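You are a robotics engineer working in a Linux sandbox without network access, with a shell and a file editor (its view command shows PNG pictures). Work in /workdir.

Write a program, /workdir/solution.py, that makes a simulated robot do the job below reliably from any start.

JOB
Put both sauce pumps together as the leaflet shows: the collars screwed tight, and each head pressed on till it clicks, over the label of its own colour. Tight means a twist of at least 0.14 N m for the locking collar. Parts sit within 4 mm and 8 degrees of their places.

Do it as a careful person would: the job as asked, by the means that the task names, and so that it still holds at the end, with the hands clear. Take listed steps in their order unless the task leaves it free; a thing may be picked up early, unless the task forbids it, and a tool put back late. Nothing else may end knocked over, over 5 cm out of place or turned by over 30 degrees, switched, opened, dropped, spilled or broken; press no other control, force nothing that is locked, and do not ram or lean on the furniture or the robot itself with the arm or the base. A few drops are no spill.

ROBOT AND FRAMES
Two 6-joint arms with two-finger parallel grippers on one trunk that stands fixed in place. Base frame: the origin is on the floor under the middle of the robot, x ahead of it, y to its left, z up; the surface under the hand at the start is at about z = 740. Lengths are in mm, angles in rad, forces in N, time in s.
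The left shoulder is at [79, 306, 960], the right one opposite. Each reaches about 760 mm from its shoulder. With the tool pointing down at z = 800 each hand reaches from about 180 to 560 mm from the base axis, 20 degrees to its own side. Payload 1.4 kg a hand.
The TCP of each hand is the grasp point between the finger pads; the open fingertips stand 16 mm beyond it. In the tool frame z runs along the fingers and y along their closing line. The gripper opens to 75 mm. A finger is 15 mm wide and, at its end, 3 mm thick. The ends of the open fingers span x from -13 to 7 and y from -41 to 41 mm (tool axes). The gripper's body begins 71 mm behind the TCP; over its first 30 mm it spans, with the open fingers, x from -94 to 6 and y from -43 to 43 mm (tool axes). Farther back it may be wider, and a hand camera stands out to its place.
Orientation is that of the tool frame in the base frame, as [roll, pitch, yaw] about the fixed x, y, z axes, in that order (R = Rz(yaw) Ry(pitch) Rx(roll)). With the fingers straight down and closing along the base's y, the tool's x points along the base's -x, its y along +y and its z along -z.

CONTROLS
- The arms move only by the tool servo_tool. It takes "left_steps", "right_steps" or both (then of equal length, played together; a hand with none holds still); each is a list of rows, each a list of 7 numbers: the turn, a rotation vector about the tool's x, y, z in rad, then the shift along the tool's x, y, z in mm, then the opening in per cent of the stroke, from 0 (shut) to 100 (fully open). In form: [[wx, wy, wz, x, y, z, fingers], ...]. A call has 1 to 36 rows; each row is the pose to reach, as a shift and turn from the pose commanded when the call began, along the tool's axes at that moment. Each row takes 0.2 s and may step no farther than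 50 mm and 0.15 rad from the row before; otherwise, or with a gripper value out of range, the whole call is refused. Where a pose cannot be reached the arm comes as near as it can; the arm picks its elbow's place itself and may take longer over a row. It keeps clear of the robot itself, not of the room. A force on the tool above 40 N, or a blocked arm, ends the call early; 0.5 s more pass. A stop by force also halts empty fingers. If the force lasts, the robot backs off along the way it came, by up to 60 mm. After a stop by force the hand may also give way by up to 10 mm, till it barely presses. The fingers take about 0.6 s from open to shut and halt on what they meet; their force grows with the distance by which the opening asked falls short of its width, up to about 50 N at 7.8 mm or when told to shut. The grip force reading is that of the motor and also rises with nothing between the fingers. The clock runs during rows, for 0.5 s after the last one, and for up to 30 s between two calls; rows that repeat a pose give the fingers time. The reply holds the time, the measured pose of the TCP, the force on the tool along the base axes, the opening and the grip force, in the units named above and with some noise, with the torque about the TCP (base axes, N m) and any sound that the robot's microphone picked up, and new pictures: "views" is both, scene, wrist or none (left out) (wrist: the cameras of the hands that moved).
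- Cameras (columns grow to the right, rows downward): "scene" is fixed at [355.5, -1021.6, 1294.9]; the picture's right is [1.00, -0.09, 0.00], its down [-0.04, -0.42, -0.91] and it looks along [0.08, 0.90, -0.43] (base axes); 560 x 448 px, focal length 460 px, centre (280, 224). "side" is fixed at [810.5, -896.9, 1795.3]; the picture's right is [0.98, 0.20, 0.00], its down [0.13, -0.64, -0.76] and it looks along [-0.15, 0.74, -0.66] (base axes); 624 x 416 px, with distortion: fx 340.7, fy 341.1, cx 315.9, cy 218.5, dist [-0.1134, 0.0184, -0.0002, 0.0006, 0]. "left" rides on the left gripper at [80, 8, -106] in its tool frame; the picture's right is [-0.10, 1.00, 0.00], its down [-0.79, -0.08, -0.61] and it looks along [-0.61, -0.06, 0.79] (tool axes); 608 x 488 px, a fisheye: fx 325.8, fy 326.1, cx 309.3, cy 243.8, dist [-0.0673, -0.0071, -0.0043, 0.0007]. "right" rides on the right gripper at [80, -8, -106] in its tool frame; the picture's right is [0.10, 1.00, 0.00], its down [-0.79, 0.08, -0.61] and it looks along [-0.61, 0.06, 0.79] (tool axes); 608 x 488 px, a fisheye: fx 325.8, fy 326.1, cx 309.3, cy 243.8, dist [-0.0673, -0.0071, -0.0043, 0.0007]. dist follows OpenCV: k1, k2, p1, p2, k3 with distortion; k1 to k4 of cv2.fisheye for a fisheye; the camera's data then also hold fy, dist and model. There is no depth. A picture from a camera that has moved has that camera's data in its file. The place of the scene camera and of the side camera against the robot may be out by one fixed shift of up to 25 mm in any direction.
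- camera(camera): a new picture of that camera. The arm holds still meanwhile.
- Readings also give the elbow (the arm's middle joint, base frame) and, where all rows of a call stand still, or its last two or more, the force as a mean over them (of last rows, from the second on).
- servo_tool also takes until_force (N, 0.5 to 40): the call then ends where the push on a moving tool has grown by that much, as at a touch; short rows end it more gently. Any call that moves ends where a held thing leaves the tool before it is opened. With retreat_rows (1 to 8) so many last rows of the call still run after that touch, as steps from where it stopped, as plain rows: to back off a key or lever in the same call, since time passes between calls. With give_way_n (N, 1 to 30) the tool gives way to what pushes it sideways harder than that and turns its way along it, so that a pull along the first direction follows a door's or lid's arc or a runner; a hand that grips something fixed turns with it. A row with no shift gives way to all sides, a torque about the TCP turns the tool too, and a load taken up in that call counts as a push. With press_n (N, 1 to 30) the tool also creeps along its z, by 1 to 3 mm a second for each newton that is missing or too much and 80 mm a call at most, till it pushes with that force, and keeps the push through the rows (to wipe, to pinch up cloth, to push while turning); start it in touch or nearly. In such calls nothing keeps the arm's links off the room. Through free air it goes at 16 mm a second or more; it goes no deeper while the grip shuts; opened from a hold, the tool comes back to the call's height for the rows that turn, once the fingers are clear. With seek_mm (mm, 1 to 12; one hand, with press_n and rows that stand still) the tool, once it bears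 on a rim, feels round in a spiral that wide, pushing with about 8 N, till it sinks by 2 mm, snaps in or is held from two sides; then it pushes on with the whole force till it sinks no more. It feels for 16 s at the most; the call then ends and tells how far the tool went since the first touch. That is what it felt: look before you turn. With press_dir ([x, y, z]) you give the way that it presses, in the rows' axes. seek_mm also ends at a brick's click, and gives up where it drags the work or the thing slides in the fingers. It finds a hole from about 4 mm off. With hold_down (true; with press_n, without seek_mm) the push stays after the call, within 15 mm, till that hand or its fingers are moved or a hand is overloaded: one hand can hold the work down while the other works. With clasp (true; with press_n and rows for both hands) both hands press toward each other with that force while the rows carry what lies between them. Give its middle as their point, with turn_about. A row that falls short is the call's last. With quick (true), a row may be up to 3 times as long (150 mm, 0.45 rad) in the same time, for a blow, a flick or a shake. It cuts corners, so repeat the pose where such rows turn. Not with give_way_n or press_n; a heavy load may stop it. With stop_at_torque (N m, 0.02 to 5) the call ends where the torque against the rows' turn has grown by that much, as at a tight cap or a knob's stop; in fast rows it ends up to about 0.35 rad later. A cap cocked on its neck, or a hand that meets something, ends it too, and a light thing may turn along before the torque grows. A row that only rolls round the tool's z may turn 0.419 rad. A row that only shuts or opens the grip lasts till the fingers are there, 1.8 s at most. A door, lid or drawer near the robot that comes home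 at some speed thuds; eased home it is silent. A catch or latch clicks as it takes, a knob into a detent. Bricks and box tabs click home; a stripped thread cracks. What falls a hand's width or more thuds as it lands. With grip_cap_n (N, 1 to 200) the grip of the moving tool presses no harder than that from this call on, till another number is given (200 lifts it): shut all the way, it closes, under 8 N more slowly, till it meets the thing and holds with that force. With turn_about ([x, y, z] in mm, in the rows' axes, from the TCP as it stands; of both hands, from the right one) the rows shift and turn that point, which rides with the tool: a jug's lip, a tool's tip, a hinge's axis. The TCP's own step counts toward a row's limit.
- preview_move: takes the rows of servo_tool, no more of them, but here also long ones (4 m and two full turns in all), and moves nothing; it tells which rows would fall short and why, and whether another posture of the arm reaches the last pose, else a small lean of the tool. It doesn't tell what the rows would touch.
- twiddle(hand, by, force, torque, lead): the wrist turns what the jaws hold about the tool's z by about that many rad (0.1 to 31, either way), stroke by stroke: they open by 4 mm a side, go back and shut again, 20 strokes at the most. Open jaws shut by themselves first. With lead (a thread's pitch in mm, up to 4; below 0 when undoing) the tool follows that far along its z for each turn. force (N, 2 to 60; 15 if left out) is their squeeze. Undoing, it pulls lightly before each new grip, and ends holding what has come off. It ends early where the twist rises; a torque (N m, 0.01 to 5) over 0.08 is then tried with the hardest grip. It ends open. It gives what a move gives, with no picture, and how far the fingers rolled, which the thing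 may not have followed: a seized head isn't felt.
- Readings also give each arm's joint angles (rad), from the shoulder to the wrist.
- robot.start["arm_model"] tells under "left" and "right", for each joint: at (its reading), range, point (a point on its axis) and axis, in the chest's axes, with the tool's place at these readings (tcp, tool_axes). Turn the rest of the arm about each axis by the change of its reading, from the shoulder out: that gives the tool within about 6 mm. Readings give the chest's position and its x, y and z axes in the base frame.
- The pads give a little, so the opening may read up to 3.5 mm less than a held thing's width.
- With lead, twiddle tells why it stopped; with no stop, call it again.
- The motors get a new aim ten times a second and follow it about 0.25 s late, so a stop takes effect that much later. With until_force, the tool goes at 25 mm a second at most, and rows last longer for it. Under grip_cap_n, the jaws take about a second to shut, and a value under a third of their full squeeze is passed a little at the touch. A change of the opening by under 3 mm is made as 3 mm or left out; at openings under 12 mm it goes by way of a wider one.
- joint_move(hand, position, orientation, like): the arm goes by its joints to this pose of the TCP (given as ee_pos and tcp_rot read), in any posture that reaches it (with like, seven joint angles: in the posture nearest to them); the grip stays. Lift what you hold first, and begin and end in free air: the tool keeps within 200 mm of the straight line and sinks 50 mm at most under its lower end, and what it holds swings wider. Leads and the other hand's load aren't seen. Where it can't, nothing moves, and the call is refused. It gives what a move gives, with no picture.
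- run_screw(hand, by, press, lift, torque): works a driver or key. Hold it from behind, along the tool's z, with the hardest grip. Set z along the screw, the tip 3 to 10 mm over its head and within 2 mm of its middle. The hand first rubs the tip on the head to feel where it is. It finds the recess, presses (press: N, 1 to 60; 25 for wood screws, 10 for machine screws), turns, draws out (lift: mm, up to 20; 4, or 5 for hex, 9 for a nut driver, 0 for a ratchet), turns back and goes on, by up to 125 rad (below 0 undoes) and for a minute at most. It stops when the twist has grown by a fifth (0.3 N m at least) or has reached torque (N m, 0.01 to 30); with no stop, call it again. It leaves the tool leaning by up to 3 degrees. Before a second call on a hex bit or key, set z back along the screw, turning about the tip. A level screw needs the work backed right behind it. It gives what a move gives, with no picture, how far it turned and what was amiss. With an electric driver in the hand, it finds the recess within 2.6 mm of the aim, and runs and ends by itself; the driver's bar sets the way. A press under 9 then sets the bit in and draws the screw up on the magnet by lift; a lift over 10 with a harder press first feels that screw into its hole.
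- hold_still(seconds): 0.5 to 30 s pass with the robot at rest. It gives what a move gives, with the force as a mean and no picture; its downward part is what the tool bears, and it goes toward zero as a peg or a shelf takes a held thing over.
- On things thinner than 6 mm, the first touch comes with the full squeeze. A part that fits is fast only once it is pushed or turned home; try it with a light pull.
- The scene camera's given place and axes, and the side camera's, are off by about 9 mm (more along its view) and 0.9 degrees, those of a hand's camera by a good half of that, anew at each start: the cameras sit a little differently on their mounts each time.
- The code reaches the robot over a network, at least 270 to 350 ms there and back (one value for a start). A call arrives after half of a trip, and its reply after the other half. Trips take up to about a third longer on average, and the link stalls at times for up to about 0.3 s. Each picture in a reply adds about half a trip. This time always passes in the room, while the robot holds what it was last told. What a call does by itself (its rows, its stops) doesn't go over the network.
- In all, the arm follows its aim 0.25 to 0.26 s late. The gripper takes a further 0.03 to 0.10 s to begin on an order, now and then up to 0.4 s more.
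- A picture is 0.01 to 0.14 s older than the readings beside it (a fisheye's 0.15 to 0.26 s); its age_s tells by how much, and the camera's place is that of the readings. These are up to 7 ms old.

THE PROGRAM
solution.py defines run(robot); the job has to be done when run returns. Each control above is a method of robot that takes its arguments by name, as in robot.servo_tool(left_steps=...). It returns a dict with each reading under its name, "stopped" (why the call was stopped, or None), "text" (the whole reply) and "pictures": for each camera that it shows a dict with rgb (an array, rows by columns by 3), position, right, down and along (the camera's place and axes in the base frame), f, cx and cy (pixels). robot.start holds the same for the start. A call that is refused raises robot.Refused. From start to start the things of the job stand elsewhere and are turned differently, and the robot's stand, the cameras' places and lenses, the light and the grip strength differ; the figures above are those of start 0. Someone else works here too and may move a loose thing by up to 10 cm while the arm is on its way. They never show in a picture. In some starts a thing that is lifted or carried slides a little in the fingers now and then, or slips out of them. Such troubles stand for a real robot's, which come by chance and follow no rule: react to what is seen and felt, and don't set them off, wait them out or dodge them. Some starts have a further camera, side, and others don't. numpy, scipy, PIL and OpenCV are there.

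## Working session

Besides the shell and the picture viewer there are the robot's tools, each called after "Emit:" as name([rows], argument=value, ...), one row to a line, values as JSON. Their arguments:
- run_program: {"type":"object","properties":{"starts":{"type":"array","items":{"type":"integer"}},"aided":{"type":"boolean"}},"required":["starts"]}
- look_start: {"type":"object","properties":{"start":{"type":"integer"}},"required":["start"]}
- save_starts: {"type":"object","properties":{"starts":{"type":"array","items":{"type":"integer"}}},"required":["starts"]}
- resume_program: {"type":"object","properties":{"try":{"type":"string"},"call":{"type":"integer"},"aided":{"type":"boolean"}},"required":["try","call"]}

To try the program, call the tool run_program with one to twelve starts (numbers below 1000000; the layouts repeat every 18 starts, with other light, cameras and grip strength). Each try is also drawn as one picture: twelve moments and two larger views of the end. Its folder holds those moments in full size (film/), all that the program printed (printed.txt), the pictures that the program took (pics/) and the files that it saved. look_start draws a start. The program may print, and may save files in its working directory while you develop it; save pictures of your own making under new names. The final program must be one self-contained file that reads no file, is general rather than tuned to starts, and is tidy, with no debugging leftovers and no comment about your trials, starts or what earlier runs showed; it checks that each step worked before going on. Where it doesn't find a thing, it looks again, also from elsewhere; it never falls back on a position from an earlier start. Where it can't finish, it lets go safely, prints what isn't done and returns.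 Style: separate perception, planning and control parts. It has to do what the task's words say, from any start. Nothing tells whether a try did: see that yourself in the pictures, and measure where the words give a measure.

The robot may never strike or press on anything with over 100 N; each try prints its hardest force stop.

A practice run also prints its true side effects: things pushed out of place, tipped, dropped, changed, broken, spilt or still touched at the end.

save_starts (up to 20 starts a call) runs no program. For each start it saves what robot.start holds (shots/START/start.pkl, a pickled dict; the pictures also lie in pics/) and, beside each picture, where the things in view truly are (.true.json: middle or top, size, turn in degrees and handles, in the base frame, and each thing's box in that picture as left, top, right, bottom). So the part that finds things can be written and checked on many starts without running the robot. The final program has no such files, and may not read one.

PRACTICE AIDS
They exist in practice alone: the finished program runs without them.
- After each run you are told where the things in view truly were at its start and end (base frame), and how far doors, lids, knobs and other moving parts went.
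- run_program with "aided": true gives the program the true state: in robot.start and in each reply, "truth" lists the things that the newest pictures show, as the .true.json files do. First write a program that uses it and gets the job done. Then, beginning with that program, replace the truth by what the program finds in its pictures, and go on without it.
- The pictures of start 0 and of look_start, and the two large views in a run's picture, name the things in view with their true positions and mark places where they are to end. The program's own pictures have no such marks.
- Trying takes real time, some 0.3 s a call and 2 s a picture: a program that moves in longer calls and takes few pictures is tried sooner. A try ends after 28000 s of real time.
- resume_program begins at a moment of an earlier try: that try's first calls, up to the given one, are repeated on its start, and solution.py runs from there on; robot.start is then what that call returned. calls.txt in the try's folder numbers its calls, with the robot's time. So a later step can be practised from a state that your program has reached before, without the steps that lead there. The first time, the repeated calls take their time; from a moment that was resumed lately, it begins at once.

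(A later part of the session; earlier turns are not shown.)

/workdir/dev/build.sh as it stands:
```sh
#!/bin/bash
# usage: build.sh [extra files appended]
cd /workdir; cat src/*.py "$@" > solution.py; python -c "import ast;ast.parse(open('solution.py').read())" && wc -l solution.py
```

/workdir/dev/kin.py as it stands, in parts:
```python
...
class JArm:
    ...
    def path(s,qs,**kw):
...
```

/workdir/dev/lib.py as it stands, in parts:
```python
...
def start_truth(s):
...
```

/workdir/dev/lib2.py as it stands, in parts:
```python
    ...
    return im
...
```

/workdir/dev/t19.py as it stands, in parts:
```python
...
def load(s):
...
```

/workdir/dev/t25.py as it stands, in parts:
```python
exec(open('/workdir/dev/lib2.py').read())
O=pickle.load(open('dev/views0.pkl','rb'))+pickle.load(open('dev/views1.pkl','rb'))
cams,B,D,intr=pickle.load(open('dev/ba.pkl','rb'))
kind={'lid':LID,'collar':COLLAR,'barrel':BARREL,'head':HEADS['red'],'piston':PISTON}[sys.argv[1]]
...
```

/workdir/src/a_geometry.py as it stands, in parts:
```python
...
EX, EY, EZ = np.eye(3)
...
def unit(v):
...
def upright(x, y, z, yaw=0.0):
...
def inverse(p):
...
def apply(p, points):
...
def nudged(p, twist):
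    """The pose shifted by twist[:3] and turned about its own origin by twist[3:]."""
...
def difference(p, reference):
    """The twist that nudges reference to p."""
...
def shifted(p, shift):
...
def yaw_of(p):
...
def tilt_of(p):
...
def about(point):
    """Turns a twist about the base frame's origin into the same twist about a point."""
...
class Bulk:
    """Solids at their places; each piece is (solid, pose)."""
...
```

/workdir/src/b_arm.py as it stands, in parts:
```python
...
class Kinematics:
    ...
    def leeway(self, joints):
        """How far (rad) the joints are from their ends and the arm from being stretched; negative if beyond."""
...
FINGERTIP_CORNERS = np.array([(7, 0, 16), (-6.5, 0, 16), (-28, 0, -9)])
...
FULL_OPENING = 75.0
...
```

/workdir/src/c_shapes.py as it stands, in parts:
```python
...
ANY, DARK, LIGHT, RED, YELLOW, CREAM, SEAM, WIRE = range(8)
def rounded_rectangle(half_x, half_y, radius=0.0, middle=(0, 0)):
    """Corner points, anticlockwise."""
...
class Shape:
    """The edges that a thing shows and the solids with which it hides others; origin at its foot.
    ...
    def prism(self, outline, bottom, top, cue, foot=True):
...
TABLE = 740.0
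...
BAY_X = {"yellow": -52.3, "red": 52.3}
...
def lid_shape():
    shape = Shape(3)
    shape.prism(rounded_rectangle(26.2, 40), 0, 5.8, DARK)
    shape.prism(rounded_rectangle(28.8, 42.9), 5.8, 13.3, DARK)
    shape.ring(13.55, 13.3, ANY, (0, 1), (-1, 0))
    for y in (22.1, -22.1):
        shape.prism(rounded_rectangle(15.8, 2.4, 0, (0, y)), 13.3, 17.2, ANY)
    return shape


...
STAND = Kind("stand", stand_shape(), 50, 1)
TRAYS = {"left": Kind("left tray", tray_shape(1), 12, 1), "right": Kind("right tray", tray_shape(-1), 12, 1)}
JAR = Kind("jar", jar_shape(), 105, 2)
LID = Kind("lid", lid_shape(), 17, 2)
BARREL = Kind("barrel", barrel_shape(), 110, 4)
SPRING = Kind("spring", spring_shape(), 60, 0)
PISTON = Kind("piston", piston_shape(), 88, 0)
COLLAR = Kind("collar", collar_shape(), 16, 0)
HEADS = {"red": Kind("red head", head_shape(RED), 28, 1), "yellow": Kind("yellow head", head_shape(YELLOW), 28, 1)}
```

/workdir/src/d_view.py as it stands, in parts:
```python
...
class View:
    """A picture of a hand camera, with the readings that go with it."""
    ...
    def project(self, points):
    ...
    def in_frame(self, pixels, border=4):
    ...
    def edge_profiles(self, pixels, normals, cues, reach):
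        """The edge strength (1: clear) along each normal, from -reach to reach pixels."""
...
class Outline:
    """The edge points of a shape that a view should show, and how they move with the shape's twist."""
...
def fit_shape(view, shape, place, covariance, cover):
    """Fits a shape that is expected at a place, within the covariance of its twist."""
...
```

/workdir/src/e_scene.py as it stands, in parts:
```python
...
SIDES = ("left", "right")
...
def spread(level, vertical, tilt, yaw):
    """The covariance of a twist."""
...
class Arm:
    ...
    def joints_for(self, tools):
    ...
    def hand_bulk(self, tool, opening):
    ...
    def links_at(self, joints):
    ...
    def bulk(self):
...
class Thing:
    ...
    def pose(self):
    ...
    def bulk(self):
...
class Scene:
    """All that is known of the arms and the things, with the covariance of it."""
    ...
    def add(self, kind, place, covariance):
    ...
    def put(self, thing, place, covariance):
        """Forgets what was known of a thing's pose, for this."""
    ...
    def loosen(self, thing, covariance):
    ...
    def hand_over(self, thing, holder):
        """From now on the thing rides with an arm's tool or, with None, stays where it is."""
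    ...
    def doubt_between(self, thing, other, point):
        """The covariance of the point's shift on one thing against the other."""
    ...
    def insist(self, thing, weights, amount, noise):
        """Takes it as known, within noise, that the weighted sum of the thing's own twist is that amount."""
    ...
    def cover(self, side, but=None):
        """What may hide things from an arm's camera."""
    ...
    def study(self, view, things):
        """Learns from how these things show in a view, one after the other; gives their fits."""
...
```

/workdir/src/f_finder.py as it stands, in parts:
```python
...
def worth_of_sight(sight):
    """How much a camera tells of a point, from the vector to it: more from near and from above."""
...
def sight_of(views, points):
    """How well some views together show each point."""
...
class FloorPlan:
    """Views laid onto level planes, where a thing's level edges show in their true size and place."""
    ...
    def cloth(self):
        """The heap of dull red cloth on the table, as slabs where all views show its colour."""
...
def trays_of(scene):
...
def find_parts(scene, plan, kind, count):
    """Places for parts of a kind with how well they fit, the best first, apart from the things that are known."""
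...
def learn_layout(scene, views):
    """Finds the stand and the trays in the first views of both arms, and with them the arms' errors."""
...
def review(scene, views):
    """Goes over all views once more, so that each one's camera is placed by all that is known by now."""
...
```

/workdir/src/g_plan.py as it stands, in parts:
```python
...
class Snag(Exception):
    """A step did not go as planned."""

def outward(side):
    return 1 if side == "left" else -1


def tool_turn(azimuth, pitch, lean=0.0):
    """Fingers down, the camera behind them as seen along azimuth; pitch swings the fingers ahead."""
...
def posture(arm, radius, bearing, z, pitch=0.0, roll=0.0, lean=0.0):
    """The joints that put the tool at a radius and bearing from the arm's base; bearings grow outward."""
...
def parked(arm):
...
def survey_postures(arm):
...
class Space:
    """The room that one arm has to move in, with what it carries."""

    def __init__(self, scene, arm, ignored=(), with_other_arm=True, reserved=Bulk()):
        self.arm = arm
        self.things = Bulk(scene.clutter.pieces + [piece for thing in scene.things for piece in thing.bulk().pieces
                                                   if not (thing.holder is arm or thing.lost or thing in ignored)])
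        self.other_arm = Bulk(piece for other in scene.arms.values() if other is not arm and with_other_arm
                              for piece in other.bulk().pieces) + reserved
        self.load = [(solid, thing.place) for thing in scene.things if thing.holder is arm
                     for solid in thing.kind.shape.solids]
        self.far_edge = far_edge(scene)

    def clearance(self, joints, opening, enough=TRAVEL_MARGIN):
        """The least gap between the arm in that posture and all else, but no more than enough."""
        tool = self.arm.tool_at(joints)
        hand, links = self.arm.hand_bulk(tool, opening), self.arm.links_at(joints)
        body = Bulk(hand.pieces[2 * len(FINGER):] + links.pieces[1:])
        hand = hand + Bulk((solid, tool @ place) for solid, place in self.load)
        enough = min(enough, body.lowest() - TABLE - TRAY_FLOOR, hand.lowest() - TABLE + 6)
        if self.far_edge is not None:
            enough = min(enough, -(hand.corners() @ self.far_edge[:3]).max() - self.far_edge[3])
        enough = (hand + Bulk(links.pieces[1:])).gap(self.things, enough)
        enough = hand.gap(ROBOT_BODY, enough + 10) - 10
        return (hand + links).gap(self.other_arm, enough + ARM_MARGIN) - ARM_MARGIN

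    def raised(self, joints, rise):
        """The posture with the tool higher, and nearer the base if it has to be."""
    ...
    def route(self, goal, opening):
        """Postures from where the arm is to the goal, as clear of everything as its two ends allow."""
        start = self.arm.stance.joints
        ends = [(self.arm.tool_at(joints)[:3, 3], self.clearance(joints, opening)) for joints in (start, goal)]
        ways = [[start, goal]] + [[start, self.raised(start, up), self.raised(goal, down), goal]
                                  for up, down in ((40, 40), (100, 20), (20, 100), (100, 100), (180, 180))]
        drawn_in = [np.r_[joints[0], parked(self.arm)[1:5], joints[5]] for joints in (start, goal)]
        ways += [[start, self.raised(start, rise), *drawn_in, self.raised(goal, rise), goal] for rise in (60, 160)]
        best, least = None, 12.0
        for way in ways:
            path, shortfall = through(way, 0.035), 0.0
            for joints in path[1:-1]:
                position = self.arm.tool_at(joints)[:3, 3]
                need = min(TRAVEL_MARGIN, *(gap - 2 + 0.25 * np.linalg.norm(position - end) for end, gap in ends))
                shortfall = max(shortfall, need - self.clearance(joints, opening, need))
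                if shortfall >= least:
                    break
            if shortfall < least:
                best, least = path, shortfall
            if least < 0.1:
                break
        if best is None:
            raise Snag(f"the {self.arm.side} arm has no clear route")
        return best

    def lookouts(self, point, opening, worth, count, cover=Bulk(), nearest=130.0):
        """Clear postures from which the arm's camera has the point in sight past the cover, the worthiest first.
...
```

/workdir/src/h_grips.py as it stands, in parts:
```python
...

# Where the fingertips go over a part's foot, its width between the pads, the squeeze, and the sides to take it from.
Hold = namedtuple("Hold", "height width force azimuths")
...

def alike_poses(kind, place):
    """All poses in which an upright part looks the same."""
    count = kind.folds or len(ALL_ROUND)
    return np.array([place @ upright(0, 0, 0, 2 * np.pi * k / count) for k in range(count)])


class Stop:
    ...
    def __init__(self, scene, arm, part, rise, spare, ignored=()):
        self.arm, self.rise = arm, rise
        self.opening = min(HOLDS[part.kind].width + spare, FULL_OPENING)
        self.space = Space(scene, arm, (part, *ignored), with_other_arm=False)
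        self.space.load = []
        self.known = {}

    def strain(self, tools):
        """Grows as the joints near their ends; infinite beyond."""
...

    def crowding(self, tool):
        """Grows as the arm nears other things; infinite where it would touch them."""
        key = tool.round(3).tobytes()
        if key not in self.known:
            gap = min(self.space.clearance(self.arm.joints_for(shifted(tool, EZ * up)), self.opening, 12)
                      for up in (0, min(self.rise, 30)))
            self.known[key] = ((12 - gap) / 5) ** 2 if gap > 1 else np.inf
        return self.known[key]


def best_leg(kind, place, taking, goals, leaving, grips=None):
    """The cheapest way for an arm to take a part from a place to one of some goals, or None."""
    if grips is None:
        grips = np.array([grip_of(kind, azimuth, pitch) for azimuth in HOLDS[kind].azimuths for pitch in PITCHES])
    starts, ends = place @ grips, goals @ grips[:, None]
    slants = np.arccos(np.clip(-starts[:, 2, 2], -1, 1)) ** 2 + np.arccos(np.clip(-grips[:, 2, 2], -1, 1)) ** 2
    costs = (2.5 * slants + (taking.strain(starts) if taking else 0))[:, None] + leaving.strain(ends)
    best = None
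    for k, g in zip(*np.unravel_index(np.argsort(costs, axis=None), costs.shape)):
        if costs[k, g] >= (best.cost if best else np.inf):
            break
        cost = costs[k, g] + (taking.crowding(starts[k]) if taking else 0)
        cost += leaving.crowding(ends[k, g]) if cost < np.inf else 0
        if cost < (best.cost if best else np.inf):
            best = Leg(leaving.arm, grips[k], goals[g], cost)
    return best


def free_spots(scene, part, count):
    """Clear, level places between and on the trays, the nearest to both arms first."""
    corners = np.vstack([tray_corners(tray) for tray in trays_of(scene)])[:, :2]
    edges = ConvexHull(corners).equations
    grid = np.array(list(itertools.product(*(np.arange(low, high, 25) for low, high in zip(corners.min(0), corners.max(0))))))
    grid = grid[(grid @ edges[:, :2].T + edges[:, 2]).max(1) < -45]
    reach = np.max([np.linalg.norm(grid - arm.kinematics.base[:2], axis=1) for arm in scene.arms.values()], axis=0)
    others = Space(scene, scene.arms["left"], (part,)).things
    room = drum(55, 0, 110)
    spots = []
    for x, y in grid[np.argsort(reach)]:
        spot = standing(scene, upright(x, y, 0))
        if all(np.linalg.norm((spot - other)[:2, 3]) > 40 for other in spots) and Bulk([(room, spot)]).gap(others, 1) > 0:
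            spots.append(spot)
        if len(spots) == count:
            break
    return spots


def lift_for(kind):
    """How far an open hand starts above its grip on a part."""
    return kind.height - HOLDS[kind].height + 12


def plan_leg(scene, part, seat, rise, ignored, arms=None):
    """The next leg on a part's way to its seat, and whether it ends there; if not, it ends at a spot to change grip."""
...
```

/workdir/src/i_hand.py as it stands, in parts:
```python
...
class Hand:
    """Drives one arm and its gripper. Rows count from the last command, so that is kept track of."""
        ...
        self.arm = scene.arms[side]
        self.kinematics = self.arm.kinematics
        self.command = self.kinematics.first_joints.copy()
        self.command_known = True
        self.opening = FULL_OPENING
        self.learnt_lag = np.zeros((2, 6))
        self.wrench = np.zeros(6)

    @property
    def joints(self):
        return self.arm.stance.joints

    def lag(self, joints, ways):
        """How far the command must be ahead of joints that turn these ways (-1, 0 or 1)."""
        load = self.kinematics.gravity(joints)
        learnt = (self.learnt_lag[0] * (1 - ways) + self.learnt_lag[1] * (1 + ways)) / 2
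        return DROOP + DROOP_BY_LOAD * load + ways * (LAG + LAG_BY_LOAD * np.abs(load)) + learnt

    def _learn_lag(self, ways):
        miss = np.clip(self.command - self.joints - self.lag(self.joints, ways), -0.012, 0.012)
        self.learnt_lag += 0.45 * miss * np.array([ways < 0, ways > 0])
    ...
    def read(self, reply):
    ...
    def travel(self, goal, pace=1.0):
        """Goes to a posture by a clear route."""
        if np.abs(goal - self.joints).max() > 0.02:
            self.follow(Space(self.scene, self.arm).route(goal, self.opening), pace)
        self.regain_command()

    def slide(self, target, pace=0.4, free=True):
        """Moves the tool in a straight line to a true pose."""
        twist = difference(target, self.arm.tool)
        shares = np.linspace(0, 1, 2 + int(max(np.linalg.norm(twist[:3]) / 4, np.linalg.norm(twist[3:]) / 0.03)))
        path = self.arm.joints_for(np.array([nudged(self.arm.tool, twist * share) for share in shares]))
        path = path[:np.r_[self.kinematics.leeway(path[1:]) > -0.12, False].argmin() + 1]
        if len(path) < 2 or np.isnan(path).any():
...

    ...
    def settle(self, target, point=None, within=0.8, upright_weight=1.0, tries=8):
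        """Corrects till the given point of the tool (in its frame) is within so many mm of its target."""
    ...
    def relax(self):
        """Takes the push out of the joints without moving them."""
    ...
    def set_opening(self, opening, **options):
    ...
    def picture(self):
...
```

View /workdir/v/a.jpg

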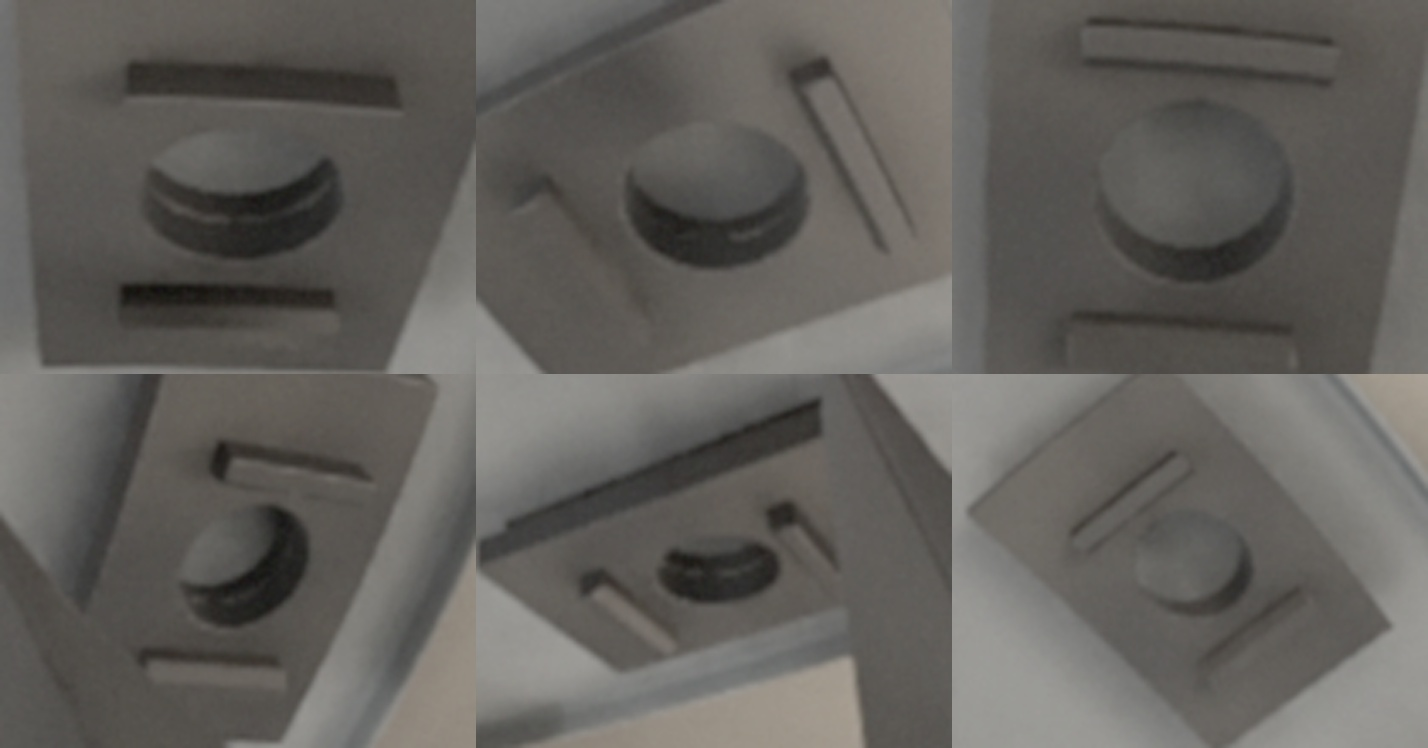

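```bash
cd /workdir && cat > dev/t26.py <<'EOF'
exec(open('/workdir/dev/lib2.py').read())
O=pickle.load(open('dev/views0.pkl','rb'))+pickle.load(open('dev/views1.pkl','rb'))
cams,B,D,intr=pickle.load(open('dev/ba.pkl','rb'))
L=[]
for o,c in zip(O,cams):
    for k,p in start_truth(o['st']):
        if k is LID:
            d=c[:3,3]-p[:3,3];r=np.linalg.norm(d)
            if r<230:
                v=View(o['pic'],o['side'],None);v.camera=c;u=v.project(p[:3,3])
                if v.in_frame(u,70) and u[1]<300: 
                    f=fit_shape(v,LID.shape,p,spread(1,.5,.003,.02),Bulk());L.append((v,nudged(p,f.twist)))
print(len(L))
def score(sh,cover):
    t=0;n=0
    for v,p in L:
        o=Outline(v,sh,p,cover.bulk(p))
        if len(o.pixels)<3: continue
        st,S=v.edge_profiles(o.pixels,o.normals,o.cues,0.5)
        s=S[:,1];t+=(o.weights*s**2/(s**2+.5)).sum();n+=o.weights.sum()
    return t/n
plate=Shape(3);plate.prism(rounded_rectangle(28.8, 42.9), 5.8, 12, DARK)
R=[]
for top in np.arange(16,23.1,.5):
  for yi in (19,19.5,20,20.5):
   for yo in (23.5,24,24.5,25):
    sh=Shape(3)
    for sg in (1,-1): sh.prism(rounded_rectangle(15.8,(yo-yi)/2,0,(0,sg*(yo+yi)/2)),13.3,top,ANY,foot=False)
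    R.append((score(sh,plate),top,yi,yo))
for top in np.arange(16,23.1,.5): print(np.round(max(r for r in R if r[1]==top),2))
R=[]
for z in np.arange(-1,3.1,.5):
  for d in np.arange(-2,1.1,.25):
    sh=Shape(3);sh.prism(rounded_rectangle(26.2+d,40+d),z,5.8,DARK);R.append((score(sh,plate),z,d))
print(np.round(sorted(R)[-6:],2))
EOF
OMP_NUM_THREADS=1 python dev/t26.py
```

```text
4
[ 0.49 16.   19.5  23.5 ]
[ 0.51 16.5  19.5  25.  ]
[ 0.52 17.   20.   24.5 ]
[ 0.54 17.5  19.5  23.5 ]
[ 0.57 18.   19.5  23.5 ]
[ 0.55 18.5  19.5  23.5 ]
[ 0.54 19.   19.   24.  ]
[ 0.49 19.5  19.   24.  ]
[ 0.47 20.   19.   25.  ]
[ 0.46 20.5  19.   25.  ]
[ 0.46 21.   20.5  25.  ]
[ 0.43 21.5  20.5  24.5 ]
[ 0.39 22.   20.5  24.5 ]
[ 0.35 22.5  19.   25.  ]
[ 0.33 23.   19.   25.  ]Traceback (most recent call last):
  File "/workdir/dev/t26.py", line 34, in <module>
    sh=Shape(3);sh.prism(rounded_rectangle(26.2+d,40+d),z,5.8,DARK);R.append((score(sh,plate),z,d))
                                                                              ~~~~~^^^^^^^^^^
  File "/workdir/dev/t26.py", line 21, in score
    return t/n
           ~^~
ZeroDivisionError: division by zero
```

```bash
cd /workdir && python - <<'EOF'
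p='src/h_grips.py';s=open(p).read()
i=s.index("# Where the fingertips go");j=s.index("def alike_poses")
s=s[:i]+'''# A way to hold a part: the fingertips' height over its foot, its width between the pads, the squeeze,
# the sides to take it from, and what it costs to use this hold.
Hold = namedtuple("Hold", "height width force azimuths cost", defaults=[0])
ALL_ROUND = tuple(np.radians(range(0, 360, 15)))
ACROSS, ALONG = (np.pi / 2, -np.pi / 2), (0, np.pi)
BESIDE_SPOUT = tuple(side + np.radians(turn) for side in ACROSS for turn in range(-45, 46, 15))
HOLDS = {JAR: [Hold(80, 57.4, 18, ACROSS)], LID: [Hold(6, 57.6, 25, ACROSS), Hold(13, 48.5, 25, ALONG, 2)],
         BARREL: [Hold(91, 26, 30, ALL_ROUND)], SPRING: [Hold(44, 17.6, 15, ALL_ROUND)],
         PISTON: [Hold(56, 12.4, 25, ALL_ROUND)], COLLAR: [Hold(3, 37.6, 25, ALL_ROUND)],
         **{kind: [Hold(6, 29.6, 45, BESIDE_SPOUT)] for kind in HEADS.values()}}
PAD = np.array([-1.0, 0, 10])
PITCHES = np.radians([0, 10, 20, 30, 40, 50, -10, -20, -30, -40])
SPARE_OPENING = 22.0
RELEASE_OPENING = 12.0

# An arm's trip with a part: the grip is the tool's pose in the part's frame, the goal the part's pose at the end.
Leg = namedtuple("Leg", "arm hold grip goal cost")


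def grip_of(hold, azimuth, pitch):
    turn = tool_turn(azimuth, pitch)
    lowest = ((FINGERTIP_CORNERS - PAD) @ turn[2]).min()
    return pose(EZ * (hold.height - lowest) - turn @ PAD, turn)


'''+s[j:]
s=s.replace('''        self.arm, self.rise = arm, rise
        self.opening = min(HOLDS[part.kind].width + spare, FULL_OPENING)
''','''        self.arm, self.rise, self.spare = arm, rise, spare
''')
s=s.replace("def crowding(self, tool):","def crowding(self, tool, hold):")
s=s.replace('''            gap = min(self.space.clearance(self.arm.joints_for(shifted(tool, EZ * up)), self.opening, 12)
''','''            opening = min(hold.width + self.spare, FULL_OPENING)
            gap = min(self.space.clearance(self.arm.joints_for(shifted(tool, EZ * up)), opening, 12)
''')
i=s.index("def best_leg");j=s.index("def free_spots")
s=s[:i]+'''def best_leg(kind, place, taking, goals, leaving):
    """The cheapest way for an arm to take a part from a place to one of some goals, or None."""
    holds, grips = zip(*((hold, grip_of(hold, azimuth, pitch)) for hold in HOLDS[kind]
                         for azimuth in hold.azimuths for pitch in PITCHES))
    grips = np.array(grips)
    starts, ends = place @ grips, goals @ grips[:, None]
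    slants = np.arccos(np.clip(-starts[:, 2, 2], -1, 1)) ** 2 + np.arccos(np.clip(-grips[:, 2, 2], -1, 1)) ** 2
    costs = (2.5 * slants + taking.strain(starts) + [hold.cost for hold in holds])[:, None] + leaving.strain(ends)
    best = None
    for k, g in zip(*np.unravel_index(np.argsort(costs, axis=None), costs.shape)):
        if costs[k, g] >= (best.cost if best else np.inf):
            break
        cost = costs[k, g] + taking.crowding(starts[k], holds[k])
        cost += leaving.crowding(ends[k, g], holds[k]) if cost < np.inf else 0
        if cost < (best.cost if best else np.inf):
            best = Leg(leaving.arm, holds[k], grips[k], goals[g], cost)
    return best


'''+s[j:]
s=s.replace("kind.height - HOLDS[kind].height + 12","kind.height - HOLDS[kind][0].height + 12")
open(p,'w').write(s)
p='src/c_shapes.py';s=open(p).read()
s=s.replace("rounded_rectangle(15.8, 2.4, 0, (0, y)), 13.3, 17.2","rounded_rectangle(15.8, 2.3, 0, (0, y)), 13.3, 17.8").replace("for y in (22.1, -22.1)","for y in (21.8, -21.8)")
open(p,'w').write(s)
EOF
cat > src/j_eyes.py <<'EOF'


# ======================================================================
# Control: looking
# ======================================================================

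PARTS = {HEADS["yellow"]: 1, HEADS["red"]: 1, JAR: 2, LID: 2, BARREL: 2, COLLAR: 2, PISTON: 2, SPRING: 2}
SURE_FIT = 0.44
FRESH = spread(2.0, 0.3, 0.004, 0.04)


class Eyes:
    """Takes the hand cameras to where they are needed and keeps the scene up to date."""

    def __init__(self, scene, hands):
        self.scene, self.hands = scene, hands
        self.stand = None

    def other(self, hand):
        return next(other for other in self.hands.values() if other is not hand)

    def look(self, hand, *focus):
        """Learns from a new picture, the things in focus last; gives the view and the fits."""
        view = hand.picture()
        eye = view.camera[:3, 3]
        near = [thing for thing in self.scene.things if thing not in focus and not thing.holder
                and np.linalg.norm(thing.middle - eye) < (520 if thing is self.stand else 360)]
        return view, self.scene.study(view, near + list(focus))

    def survey(self):
        """Finds the stand, the trays, the cloth and all parts."""
        views = []
        for hand in self.hands.values():
            hand.travel(parked(hand.arm))
        for hand in self.hands.values():
            for joints in survey_postures(hand.arm):
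                hand.travel(joints)
                views.append(hand.picture())
            hand.travel(parked(hand.arm))
        self.stand = learn_layout(self.scene, views)
        if self.stand is None or len(trays_of(self.scene)) < 2:
            raise Snag("the stand and the two trays were not all found")
        self.scene.clutter = FloorPlan(views).cloth()
        spots = np.vstack([apply(tray.pose, [(x, y, 70) for x in (-110, 0, 110) for y in (-120, 0, 120)])
                           for tray in trays_of(self.scene)])
        for enough in (1.0, 2.0, 3.0):
            self.fill_in(views, spots, enough, 5)
            plan = FloorPlan(views)
            for kind, count in PARTS.items():
                missing = count - sum(thing.kind is kind for thing in self.scene.things)
                for place, quality in find_parts(self.scene, plan, kind, missing)[:missing] if missing else ():
                    if quality > SURE_FIT:
                        self.scene.add(kind, place, FRESH)
            if len(self.scene.things) == 3 + sum(PARTS.values()):
                break
        review(self.scene, views)

    def fill_in(self, views, points, enough, most):
        """Adds views of the points that the views so far show worst, till all are shown well enough."""
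        points = np.array(points)
        for _ in range(most):
            shown = sight_of(views, points)
            if not len(points) or shown.min() >= enough:
                break
            point, points = points[shown.argmin()], np.delete(points, shown.argmin(), 0)
            earlier = unit(np.array([view.camera[:3, 3] - point for view in views] + [-EZ]))
            hand = min((hand for hand in self.hands.values() if not hand.load),
                       key=lambda hand: np.linalg.norm(hand.kinematics.base - point))
            space = Space(self.scene, hand.arm, floor=TABLE + 135)
            for joints in space.lookouts(point, hand.opening, lambda offsets: worth_of_sight(offsets)
                                         - 0.5 * (unit(offsets) @ earlier.T).max(1), 1, nearest=220):
                hand.travel(joints)
                views.append(self.look(hand)[0])

    def watch(self, worker, point, subjects, reserved):
        """Brings the other hand's camera to where it sees a point from the side of the working hand's."""
        hand = self.other(worker)
        own = unit(((worker.arm.tool @ worker.arm.eye)[:3, 3] - point) * (1, 1, 0))

        def worth(offsets):
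            level, distance = unit(offsets * (1, 1, 0)), np.linalg.norm(offsets, axis=1)
            return (1.3 - (level @ own) ** 2) / distance * np.exp(-((offsets[:, 2] / distance - 0.4) / 0.55) ** 2)

        cover = worker.arm.bulk() + reserved + Bulk(piece for thing in self.scene.things if thing not in subjects
                                                    for piece in thing.bulk().pieces)
        for joints in Space(self.scene, hand.arm, reserved=reserved).lookouts(point, hand.opening, worth, 4, cover):
            try:
                hand.travel(joints)
                return hand
            except NoRoute:
                continue
        return None
EOF
cat > src/k_fitter.py <<'EOF'


# ======================================================================
# Control: taking parts and putting them in
# ======================================================================

class Seat:
    """Where a part goes: down through the mouth of its support, a point in that one's frame, by a depth."""

    def __init__(self, support, mouth, depth, stack):
        self.support, self.mouth, self.depth, self.stack = support, np.array(mouth, float), depth, stack
        self.turn = 0.0

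    def at(self, height):
        """The part's pose with its foot so far above the mouth."""
        return upright(*(apply(self.support.pose, self.mouth) + EZ * height), yaw_of(self.support.pose) + self.turn)

    def offset(self, part):
        """Where the part's foot is from the mouth."""
        return part.pose[:3, 3] - self.at(0)[:3, 3]


class Fitter:
    """Picks parts up and sets them into their seats, by eye."""

    def __init__(self, scene, hands, eyes):
        self.scene, self.hands, self.eyes = scene, hands, eyes

    def pick_up(self, part, leg):
        hand, lift = self.hands[leg.arm.side], lift_for(part.kind)

        def target(height):
            return shifted(part.pose @ leg.grip, EZ * height)

        hand.opening = min(leg.hold.width + SPARE_OPENING, FULL_OPENING)
        self.eyes.other(hand).withdraw()
        above = hand.arm.joints_for(target(lift))
        hand.travel(Space(self.scene, hand.arm).raised(above, max(TABLE + 150 - target(lift)[2, 3], 30)))
        self.eyes.look(hand, part)
        hand.travel(hand.arm.joints_for(target(lift)))
        self.eyes.look(hand, part)
        hand.settle(target(lift), within=2.0, upright_weight=0.3)
        hand.slide(target(0))
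        self.eyes.look(hand, part)
        hand.settle(target(0), PAD, within=1.3)
        self.grip(hand, part, leg.hold)
        hand.slide(shifted(hand.arm.tool, EZ * 25))
        self.scene.loosen(part, spread(0.5, 0.5, 0.01, 0.01))
        self.eyes.look(hand, part)

    def grip(self, hand, part, hold):
        """Shuts the fingers on a part, which the pads then centre and square."""
        hand.set_opening(0, grip_cap_n=hold.force)
        if not -5 < hand.arm.stance.opening - hold.width < 2.5:
            raise Snag(f"the fingers did not close on the {part.kind.name}")
        self.scene.hand_over(part, hand.arm)
        lever = part.place[:3, 3] - PAD
        give = about(lever) @ np.diag([0.5, 2.0, 0.5, 0.05, 0.02, 0.05])
        self.scene.loosen(part, give @ give.T)
        centre = part.place[:3, :3] @ (EZ * (hold.height + 5))
        self.scene.insist(part, np.r_[EY, np.cross(centre, EY)], -(part.place[:3, 3] + centre)[1], 0.3)
        for axis in part.place[:3, :3].T:
            if abs(axis[1]) < 0.3 and (len(hold.azimuths) == 2 or axis @ part.place[:3, 2] > 0.9):
                self.scene.insist(part, np.r_[0, 0, 0, np.cross(axis, EY)], -axis[1], 0.012)

    def measure(self, hand, watcher, part, seat, play=0.3):
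        """Looks at the part and its seat with both cameras."""
        for thing in (part, *seat.stack):
            self.scene.loosen(thing, spread(play, play / 2, play / 100, play / 100))
        for eye in filter(None, (watcher, hand)):
            self.eyes.look(eye, seat.support, part)

    def line_up(self, hand, part, seat, height, within):
        hand.settle(seat.at(height) @ inverse(part.place), part.place[:3, 3], within, upright_weight=0.35)

    def lower(self, hand, part, seat, height, pace=0.25):
        hand.slide(seat.at(height) @ inverse(part.place), pace, free=height > 0)

    def bring(self, hand, part, seat):
        """Carries a part to just above its seat; gives the hand that watches it there, if any can."""
        hand.travel(hand.arm.joints_for(seat.at(16) @ inverse(part.place)))
        seated = seat.at(-seat.depth) @ inverse(part.place)
        reserved = hand.arm.hand_bulk(seated, hand.arm.stance.opening) + hand.arm.links_at(hand.arm.joints_for(seated))
        watcher = self.eyes.watch(hand, seat.at(5)[:3, 3], (part, *seat.stack), reserved)
        self.measure(hand, watcher, part, seat, 1.0)
        return watcher

    def enter(self, hand, watcher, part, seat):
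        """Gets the part's foot into the mouth."""
        for _ in range(5):
            self.lower(hand, part, seat, 3.5)
            self.line_up(hand, part, seat, 3.5, 1.2)
            self.measure(hand, watcher, part, seat)
            self.line_up(hand, part, seat, 2.5, 0.7)
            self.lower(hand, part, seat, -7)
            self.measure(hand, watcher, part, seat, 0.6)
            if seat.offset(part)[2] < -3:
                return
        raise Snag(f"the {part.kind.name} does not go in")

    def let_go(self, hand, part, hold):
        hand.relax()
        self.scene.hand_over(part, None)
        hand.set_opening(hold.width + RELEASE_OPENING)
        hand.slide(shifted(hand.arm.tool, EZ * lift_for(part.kind)))
        self.scene.loosen(part, spread(1.0, 1.5, 0.015, 0.02))

    def install(self, part, seat):
        leg, _ = plan_leg(self.scene, part, seat.at(-seat.depth), seat.depth + 16, seat.stack)
        hand = self.hands[leg.arm.side]
        seat.turn += yaw_of(leg.goal) - yaw_of(seat.at(0))
        self.pick_up(part, leg)
        watcher = self.bring(hand, part, seat)
        self.enter(hand, watcher, part, seat)
        if seat.depth > 12:
            self.lower(hand, part, seat, -seat.depth + 9)
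            self.measure(hand, watcher, part, seat)
            self.line_up(hand, part, seat, -seat.depth + 8, 1.5)
            self.lower(hand, part, seat, -seat.depth - 2 * (part.kind is not SPRING))
            self.measure(hand, watcher, part, seat, 0.6)
        self.let_go(hand, part, leg.hold)
        if part.kind is SPRING:
            self.scene.put(part, seat.at(-107), spread(0.5, 0.5, 0.001, 0.001))
        self.measure(hand, watcher, part, seat, 0.6)
        if watcher:
            watcher.withdraw()
EOF
cat > src/l_job.py <<'EOF'


# ======================================================================
# The job
# ======================================================================

class Job:
    def __init__(self, robot):
        self.scene = Scene(robot.start)
        self.hands = {side: Hand(robot, self.scene, side) for side in SIDES}
        self.eyes = Eyes(self.scene, self.hands)
        self.fitter = Fitter(self.scene, self.hands, self.eyes)
        self.stacks = {colour: [] for colour in BAY_X}

    def seat_for(self, kind, colour):
        stack = self.stacks[colour]
        if kind is JAR:
            return Seat(self.eyes.stand, (BAY_X[colour], 0, 50), 47, [])
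        index, mouth, depth = {LID: (0, 105, 5.8), BARREL: (1, 13.3, 80.4), SPRING: (2, 110, 40), PISTON: (2, 110, 47),
                               COLLAR: (4, 88, 41)}.get(kind, (4, 88, 11))
        return Seat(stack[index], (0, 0, mouth), depth, list(stack))

    def part_for(self, kind, colour):
        """Of the loose parts of a kind, the one on this bay's side."""
        fitted = [part for stack in self.stacks.values() for part in stack]
        loose = [thing for thing in self.scene.things if thing.kind is kind and thing not in fitted]
        if not loose:
            raise Snag(f"no {kind.name} was found")
        sideways = self.eyes.stand.pose[1, 0] * BAY_X[colour]
        return max(loose, key=lambda part: part.pose[1, 3] * sideways)

    def step(self, kind, colour):
        part = self.part_for(kind, colour)
        self.fitter.install(part, self.seat_for(kind, colour))
        self.stacks[colour].append(part)
EOF
python - <<'EOF'
p='/workdir/src/g_plan.py';s=open(p).read()
s=s.replace('''def outward(side):''','''class NoRoute(Snag):
    """An arm cannot get to a posture."""


def outward(side):''')
s=s.replace('raise Snag(f"the {self.arm.side} arm has no clear route")','raise NoRoute(f"the {self.arm.side} arm has no clear route")')
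s=s.replace("with_other_arm=True, reserved=Bulk()):\n        self.arm = arm\n","with_other_arm=True, reserved=Bulk(), floor=TABLE - 6):\n        self.arm, self.floor = arm, floor\n")
s=s.replace("hand.lowest() - TABLE + 6)","hand.lowest() - self.floor)")
s=s.replace('''        start = self.arm.stance.joints
''','''        if not self.arm.kinematics.leeway(goal) > -0.02:
            raise NoRoute(f"the {self.arm.side} arm cannot reach there")
        start = self.arm.stance.joints
''')
open(p,'w').write(s)
p='/workdir/src/i_hand.py';s=open(p).read()
s=s.replace('''    def lag(self, joints, ways):''','''    @property
    def load(self):
        return next((thing for thing in self.scene.things if thing.holder is self.arm), None)

    def lag(self, joints, ways):''')
s=s.replace('''    def slide(self, target''','''    def withdraw(self):
        if np.abs(parked(self.arm) - self.joints).max() > 0.08:
            self.travel(parked(self.arm))

    def slide(self, target''')
s=s.replace("route(goal, self.opening), pace)","route(goal, self.arm.stance.opening if self.load else self.opening), pace)")
open(p,'w').write(s)
EOF
cat > dev/x_harness.py <<'EOF'

# ---------------- dev harness ----------------
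import pickle, io, os, time, traceback, glob
np.set_printoptions(precision=2,suppress=True,linewidth=200)
ALLK={k.name:k for k in (STAND,*TRAYS.values(),JAR,LID,BARREL,SPRING,PISTON,COLLAR,*HEADS.values())}
class Proxy:
    def __init__(s,robot,n=0): s.robot=robot;s.n=n;s.start=robot.start;s.Refused=robot.Refused;s.last=None;s.truth={}
    def __getattr__(s,name):
        f=getattr(s.robot,name)
        def g(**k):
            try: r=f(**k)
            except s.Refused as e:
                log('REFUSED',name,e);raise
            s.n+=1;s.last=r
            extra=[l for l in r['text'].split('\n') if not l.startswith(('time','left_','right_','chest','camera','picture'))and l.strip()]
            if name!='camera' and (r['stopped'] or extra): log('   !',name,r['stopped'],extra)
            if 'truth' in r and name=='camera': s.truth=r['truth']
            return r
        return g
PX=[None];LOGF=[None]
def log(*a):
    if LOGF[0] is None: LOGF[0]=open('log.txt','w')
    print('%4d'%(PX[0].n if PX[0] else 0),*[round(x,2) if isinstance(x,float) else x for x in a],file=LOGF[0],flush=True)
class Pk(pickle.Pickler):
    def persistent_id(s,o):
        if isinstance(o,Proxy): return ('robot',0)
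        if isinstance(o,Kind): return ('kind',o.name)
        if isinstance(o,type) and globals().get(o.__name__) is o and o.__module__==Scene.__module__: return ('cls',o.__name__)
class Upk(pickle.Unpickler):
    def persistent_load(s,p): return PX[0] if p[0]=='robot' else ALLK[p[1]] if p[0]=='kind' else globals()[p[1]]
def checkpoint(job,tag):
    for a in job.scene.arms.values(): a.lens.channels=None
    with open(f'ck_{PX[0].n}.pkl','wb') as f: Pk(f).dump(job)
    log('CHECKPOINT',tag,'t',PX[0].last and PX[0].last['time'])
def restore(path):
    PX[0].n=int(path.split('_')[-1][:-4]);return Upk(open(path,'rb')).load()
def wrapm(cls,name,after=None,before=None):
    f=getattr(cls,name)
    def g(self,*a,**k):
        if before: before(self,*a,**k)
        r=f(self,*a,**k)
        if after: after(self,r,*a,**k)
        return r
    setattr(cls,name,g)
LOOKS=[]
def after_look(self,r,hand,*focus):
    v,F=r
    log('  look',hand.side[0],' '.join('%s%s:%.2f/%d'%('*' if t in focus else '',t.kind.name.replace(' ','')[:7],f.quality,f.extent) for t,f in F.items() if f.extent or t in focus))
    LOOKS.append(dict(n=PX[0].n,side=v.side,camera=v.camera,lens=(v.focal,v.centre,v.distortion),things=[(t.kind.name,t.pose,t in focus,t.lost,t.holder and t.holder.side) for t in self.scene.things],
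        tools={s:(a.tool,a.stance.opening) for s,a in self.scene.arms.items()}))
wrapm(Eyes,'look',after_look)
def rel(part,seat):
    d=difference(part.pose,seat.at(0));return 'off %s rot %s'%(d[:3].round(1),np.degrees(d[3:]).round(1))
def fz(hand): return 'F %s M %s'%(hand.wrench[:3].round(1),hand.wrench[3:].round(2))
wrapm(Fitter,'measure',lambda s,r,hand,w,part,seat,*a,**k:log(' measured',rel(part,seat),'sd',np.sqrt(np.diag(s.scene.doubt_between(part,seat.support,part.pose[:3,3]))).round(2),'supp z %.1f tilt %.1f'%(seat.support.pose[2,3],np.degrees(tilt_of(seat.support.pose)))))
wrapm(Fitter,'line_up',lambda s,r,hand,part,seat,h,*a,**k:log(' lined',h,rel(part,seat),fz(hand)))
wrapm(Fitter,'lower',lambda s,r,hand,part,seat,h,*a,**k:log(' lowered',h,rel(part,seat),fz(hand)))
wrapm(Fitter,'grip',lambda s,r,hand,part,hold:log(' gripped',hand.arm.stance.opening,PX[0].last[hand.side+'_grasp_force'],'place',part.place[:3,3].round(1),fz(hand)))
wrapm(Fitter,'pick_up',before=lambda s,part,leg:log('PICK',part.kind.name,leg.arm.side,'at',part.pose[:3,3].round(),'pitch %.0f cost %.1f h %.0f'%(-np.degrees(np.arcsin(leg.grip[2,0])),leg.cost,leg.hold.height)))
def start_harness(robot,ck=None):
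    PX[0]=Proxy(robot)
    return restore(ck) if ck else Job(PX[0])
def end_harness():
    pickle.dump(LOOKS,open('looks.pkl','wb'))
EOF
cat > dev/x_a.py <<'EOF'
def run(robot):
    job=start_harness(robot)
    try:
        job.eyes.survey()
        for t in job.scene.things: log(t.kind.name,t.pose[:3,3],np.degrees(yaw_of(t.pose)).round())
        checkpoint(job,'survey')
        for kind in (JAR,LID,BARREL,SPRING,PISTON):
            for c in ('yellow','red'):
                job.step(kind,c);checkpoint(job,kind.name+c)
    except Exception:
        log(traceback.format_exc())
    end_harness()
EOF
dev/build.sh dev/x_harness.py dev/x_a.py; export OMP_NUM_THREADS=1; NEAR=1 python dev/t23.py 2 10 14 7
```

```text
2020 solution.py
[  45.   60.   75.   90.  105.  120.  135. -135. -120. -105.  -90.  -75.  -60.  -45.]
2 *r10:1 l20:1 r30:5 l10:1 r40:3 l20:2 r30:3 l20:1 r40:3 l20:1 l30:2 l20:1 l30:2 l-20:2 1
10 *r20:1 l30:2 r30:4 l10:1 r30:3 l30:2 r30:2 l20:1 r30:2 l20:1 r30:2 l20:1 r40:3 l-20:2 1
14 r10:1 l10:1 r0:3 l0:1 r10:1 l10:1 r10:1 l10:1 r10:1 l10:1 r10:1 l10:1 r10:2 l0:1 0
7 r30:2 l10:1 l30:5 l0:1 r30:2 l10:1 l10:1 l10:1 l20:1 l10:1 l10:1 l0:1 l10:1 l0:1 0
```

Emit:
run_program(starts=[0], aided=true)

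```text
start 0: the program ran to its end; ended at 88 s after 38 calls; force stops 0; side effects: none; picture: runs/012_start0/film.png
truly, at the start (base frame, mm): sauce pump stand middle [361.0, -27.0, 765.0], turned -18.0 degrees; sauce jar middle [498.0, 384.0, 796.0], turned -98.0 degrees; jar lid middle [350.0, 403.0, 754.0], turned -98.0 degrees; pump barrel middle [502.0, 300.0, 799.0], turned -98.0 degrees; pump spring middle [453.0, 233.0, 774.0], turned -98.0 degrees; pump piston middle [408.0, 313.0, 788.0], turned -98.0 degrees; sauce jar middle [506.0, -378.0, 796.0], turned 88.0 degrees; jar lid middle [336.0, -351.0, 754.0], turned 16.0 degrees; pump barrel middle [299.0, -495.0, 795.0], turned 175.0 degrees; pump spring middle [463.0, -240.0, 774.0], turned -90.0 degrees; pump piston middle [408.0, -313.0, 788.0], turned -90.0 degrees; locking collar middle [364.0, 250.0, 752.0], turned -8.0 degrees; yellow pump head middle [384.0, -502.0, 754.0], turned 60.0 degrees; locking collar middle [373.0, -245.0, 752.0], turned 0.0 degrees; red pump head middle [295.0, 310.0, 758.0], turned -98.0 degrees; left sauce pump tray middle [405.0, 326.0, 749.0], turned -98.0 degrees
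truly, at the end (base frame, mm): sauce pump stand middle [361.0, -27.0, 765.0], turned -18.0 degrees; sauce jar middle [498.0, 384.0, 796.0], turned -98.0 degrees; jar lid middle [350.0, 403.0, 754.0], turned -98.0 degrees; pump barrel middle [502.0, 300.0, 799.0], turned -98.0 degrees; pump spring middle [453.0, 233.0, 774.0], turned -98.0 degrees; pump piston middle [408.0, 313.0, 788.0], turned -98.0 degrees; sauce jar middle [506.0, -378.0, 796.0], turned 88.0 degrees; jar lid middle [336.0, -351.0, 754.0], turned 16.0 degrees; pump barrel middle [299.0, -495.0, 795.0], turned 175.0 degrees; pump spring middle [463.0, -240.0, 774.0], turned -90.0 degrees; pump piston middle [408.0, -313.0, 788.0], turned -90.0 degrees; locking collar middle [364.0, 250.0, 752.0], turned -8.0 degrees; yellow pump head middle [384.0, -502.0, 754.0], turned 60.0 degrees; locking collar middle [373.0, -245.0, 752.0], turned 0.0 degrees; red pump head middle [295.0, 310.0, 758.0], turned -98.0 degrees; right sauce pump tray middle [403.0, -325.0, 749.0], turned -90.0 degrees
```

```bash
cd /workdir && cat runs/012_start0/log.txt | cut -c1-220; python - <<'EOF'
import pickle
d=pickle.load(open('/workdir/shots/0/start.pkl','rb'));print(d['text'][:900])
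EOF
```

```text
   1    ! servo_tool None ["left joints allow a turn about the tool's z of: [2.094, -2.094]"]
   2    ! servo_tool None ["right joints allow a turn about the tool's z of: [2.094, -2.094]"]
   3    ! servo_tool None ["left joints allow a turn about the tool's z of: [2.094, -2.094]"]
   5    ! servo_tool None ["left joints allow a turn about the tool's z of: [1.745, -2.443]"]
   7    ! servo_tool None ["left joints allow a turn about the tool's z of: [2.443, -1.745]"]
   9    ! servo_tool None ["left joints allow a turn about the tool's z of: [1.92, -2.269]"]
  11    ! servo_tool None ["left joints allow a turn about the tool's z of: [2.793, -1.396]"]
  13    ! servo_tool None ["left joints allow a turn about the tool's z of: [1.745, -2.443]"]
  15    ! servo_tool None ["left joints allow a turn about the tool's z of: [2.269, -1.92]"]
  17    ! servo_tool None ["left joints allow a turn about the tool's z of: [1.92, -2.269]"]
  19    ! servo_tool None ["left joints allow a turn about the tool's z of: [2.094, -2.094]"]
  20    ! servo_tool None ["right joints allow a turn about the tool's z of: [2.094, -2.094]"]
  22    ! servo_tool None ["right joints allow a turn about the tool's z of: [2.443, -1.745]"]
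  24    ! servo_tool None ["right joints allow a turn about the tool's z of: [1.745, -2.443]"]
  26    ! servo_tool None ["right joints allow a turn about the tool's z of: [2.269, -1.92]"]
  28    ! servo_tool None ["right joints allow a turn about the tool's z of: [1.396, -2.793]"]
  30    ! servo_tool None ["right joints allow a turn about the tool's z of: [2.443, -1.745]"]
  32    ! servo_tool None ["right joints allow a turn about the tool's z of: [1.92, -2.269]"]
  34    ! servo_tool None ["right joints allow a turn about the tool's z of: [2.269, -1.92]"]
  36    ! servo_tool None ["right joints allow a turn about the tool's z of: [2.094, -2.094]"]
  37    ! servo_tool None ["left joints allow a turn about the tool's z of: [0.524, -3.665]"]
  38   look l 
  38 stand [357.06 -34.24 739.93] -19.0
  38 left tray [405.9  319.24 740.04] -98.0
  38 right tray [ 395.77 -333.11  740.05] -91.0
  38 yellow head [ 355.56 -499.    739.68] 58.0
  38 red head [316.28 301.89 744.01] -98.0
  38 jar [ 497.96 -387.68  744.81] 87.0
  38 jar [500.26 377.25 745.09] 82.0
  38 lid [350.03 398.56 743.5 ] 82.0
  38 lid [ 327.7  -358.35  743.6 ] 15.0
  38 barrel [ 289.14 -502.16  739.64] 84.0
  38 barrel [503.02 293.04 743.72] -97.0
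  38 collar [363.78 244.3  744.23] -0.0
  38 collar [ 366.15 -252.66  744.36] -0.0
  38 piston [ 400.58 -321.13  743.77] -91.0
  38 piston [408.8  307.   743.69] 0.0
  38 spring [ 454.94 -249.84  743.89] -0.0
  38 spring [452.04 225.55 743.15] -98.0
  38 Traceback (most recent call last):
  File "solution.py", line 2014, in run
    checkpoint(job,'survey')
    ~~~~~~~~~~^^^^^^^^^^^^^^
  File "solution.py", line 1978, in checkpoint
    log('CHECKPOINT',tag,'t',PX[0].last and PX[0].last['time'])
                                            ~~~~~~~~~~^^^^^^^^
KeyError: 'time'

time: 0.0
left_ee_pos: [300.4, 388.5, 973.8]
left_tcp_rot: [3.14, -0.03, -3.13]
left_ft_force: [-0.2, -0.2, -0.2]
left_moment: [0.01, 0.0, 0.01]
left_grip_width: 75.0
left_grasp_force: 0.1
left_joint angles: [-0.298, 0.126, 0.0, 1.723, 1.321, 1.58, -0.286]
left_elbow: [110.9, 316.1, 1221.9]
right_ee_pos: [310.7, -246.1, 1014.4]
right_tcp_rot: [3.135, 0.01, -3.131]
right_ft_force: [1.1, -0.1, 0.5]
right_moment: [0.01, 0.02, 0.03]
right_grip_width: 75.0
right_grasp_force: 0.1
right_joint angles: [0.18, 0.101, 0.0, 1.581, 1.449, 1.566, 0.169]
right_elbow: [106.1, -292.0, 1223.0]
chest position: [0.2, 0.1, 960.1]
chest axes: [[1.0, 0.0, 0.0], [0.0, 1.0, 0.0], [0.0, 0.0, 1.0]]
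```

```bash
cd /workdir && python - <<'EOF'
p='dev/x_harness.py';s=open(p).read()
s=s.replace("s.n+=1;s.last=r","s.n+=1;s.last=r if 'time' in r else s.last").replace("and l.strip()]","and l.strip() and 'joints allow' not in l]")
s=s.replace("PX[0].last and PX[0].last['time']","PX[0].last and PX[0].last.get('time')")
open(p,'w').write(s)
p='src/j_eyes.py';s=open(p).read()
s=s.replace("< (520 if thing is self.stand else 360)]","< (550 if thing is self.stand else 420)]")
open(p,'w').write(s)
EOF
cat > dev/x_a.py <<'EOF'
def run(robot):
    job=start_harness(robot,'/workdir/runs/012_start0/ck_38.pkl')
    try:
        for kind in (JAR,LID,BARREL,SPRING,PISTON):
            for c in ('yellow','red'):
                job.step(kind,c);checkpoint(job,kind.name+c)
    except Exception:
        log(traceback.format_exc())
    end_harness()
EOF
dev/build.sh dev/x_harness.py dev/x_a.py
```

```text
2017 solution.py
```

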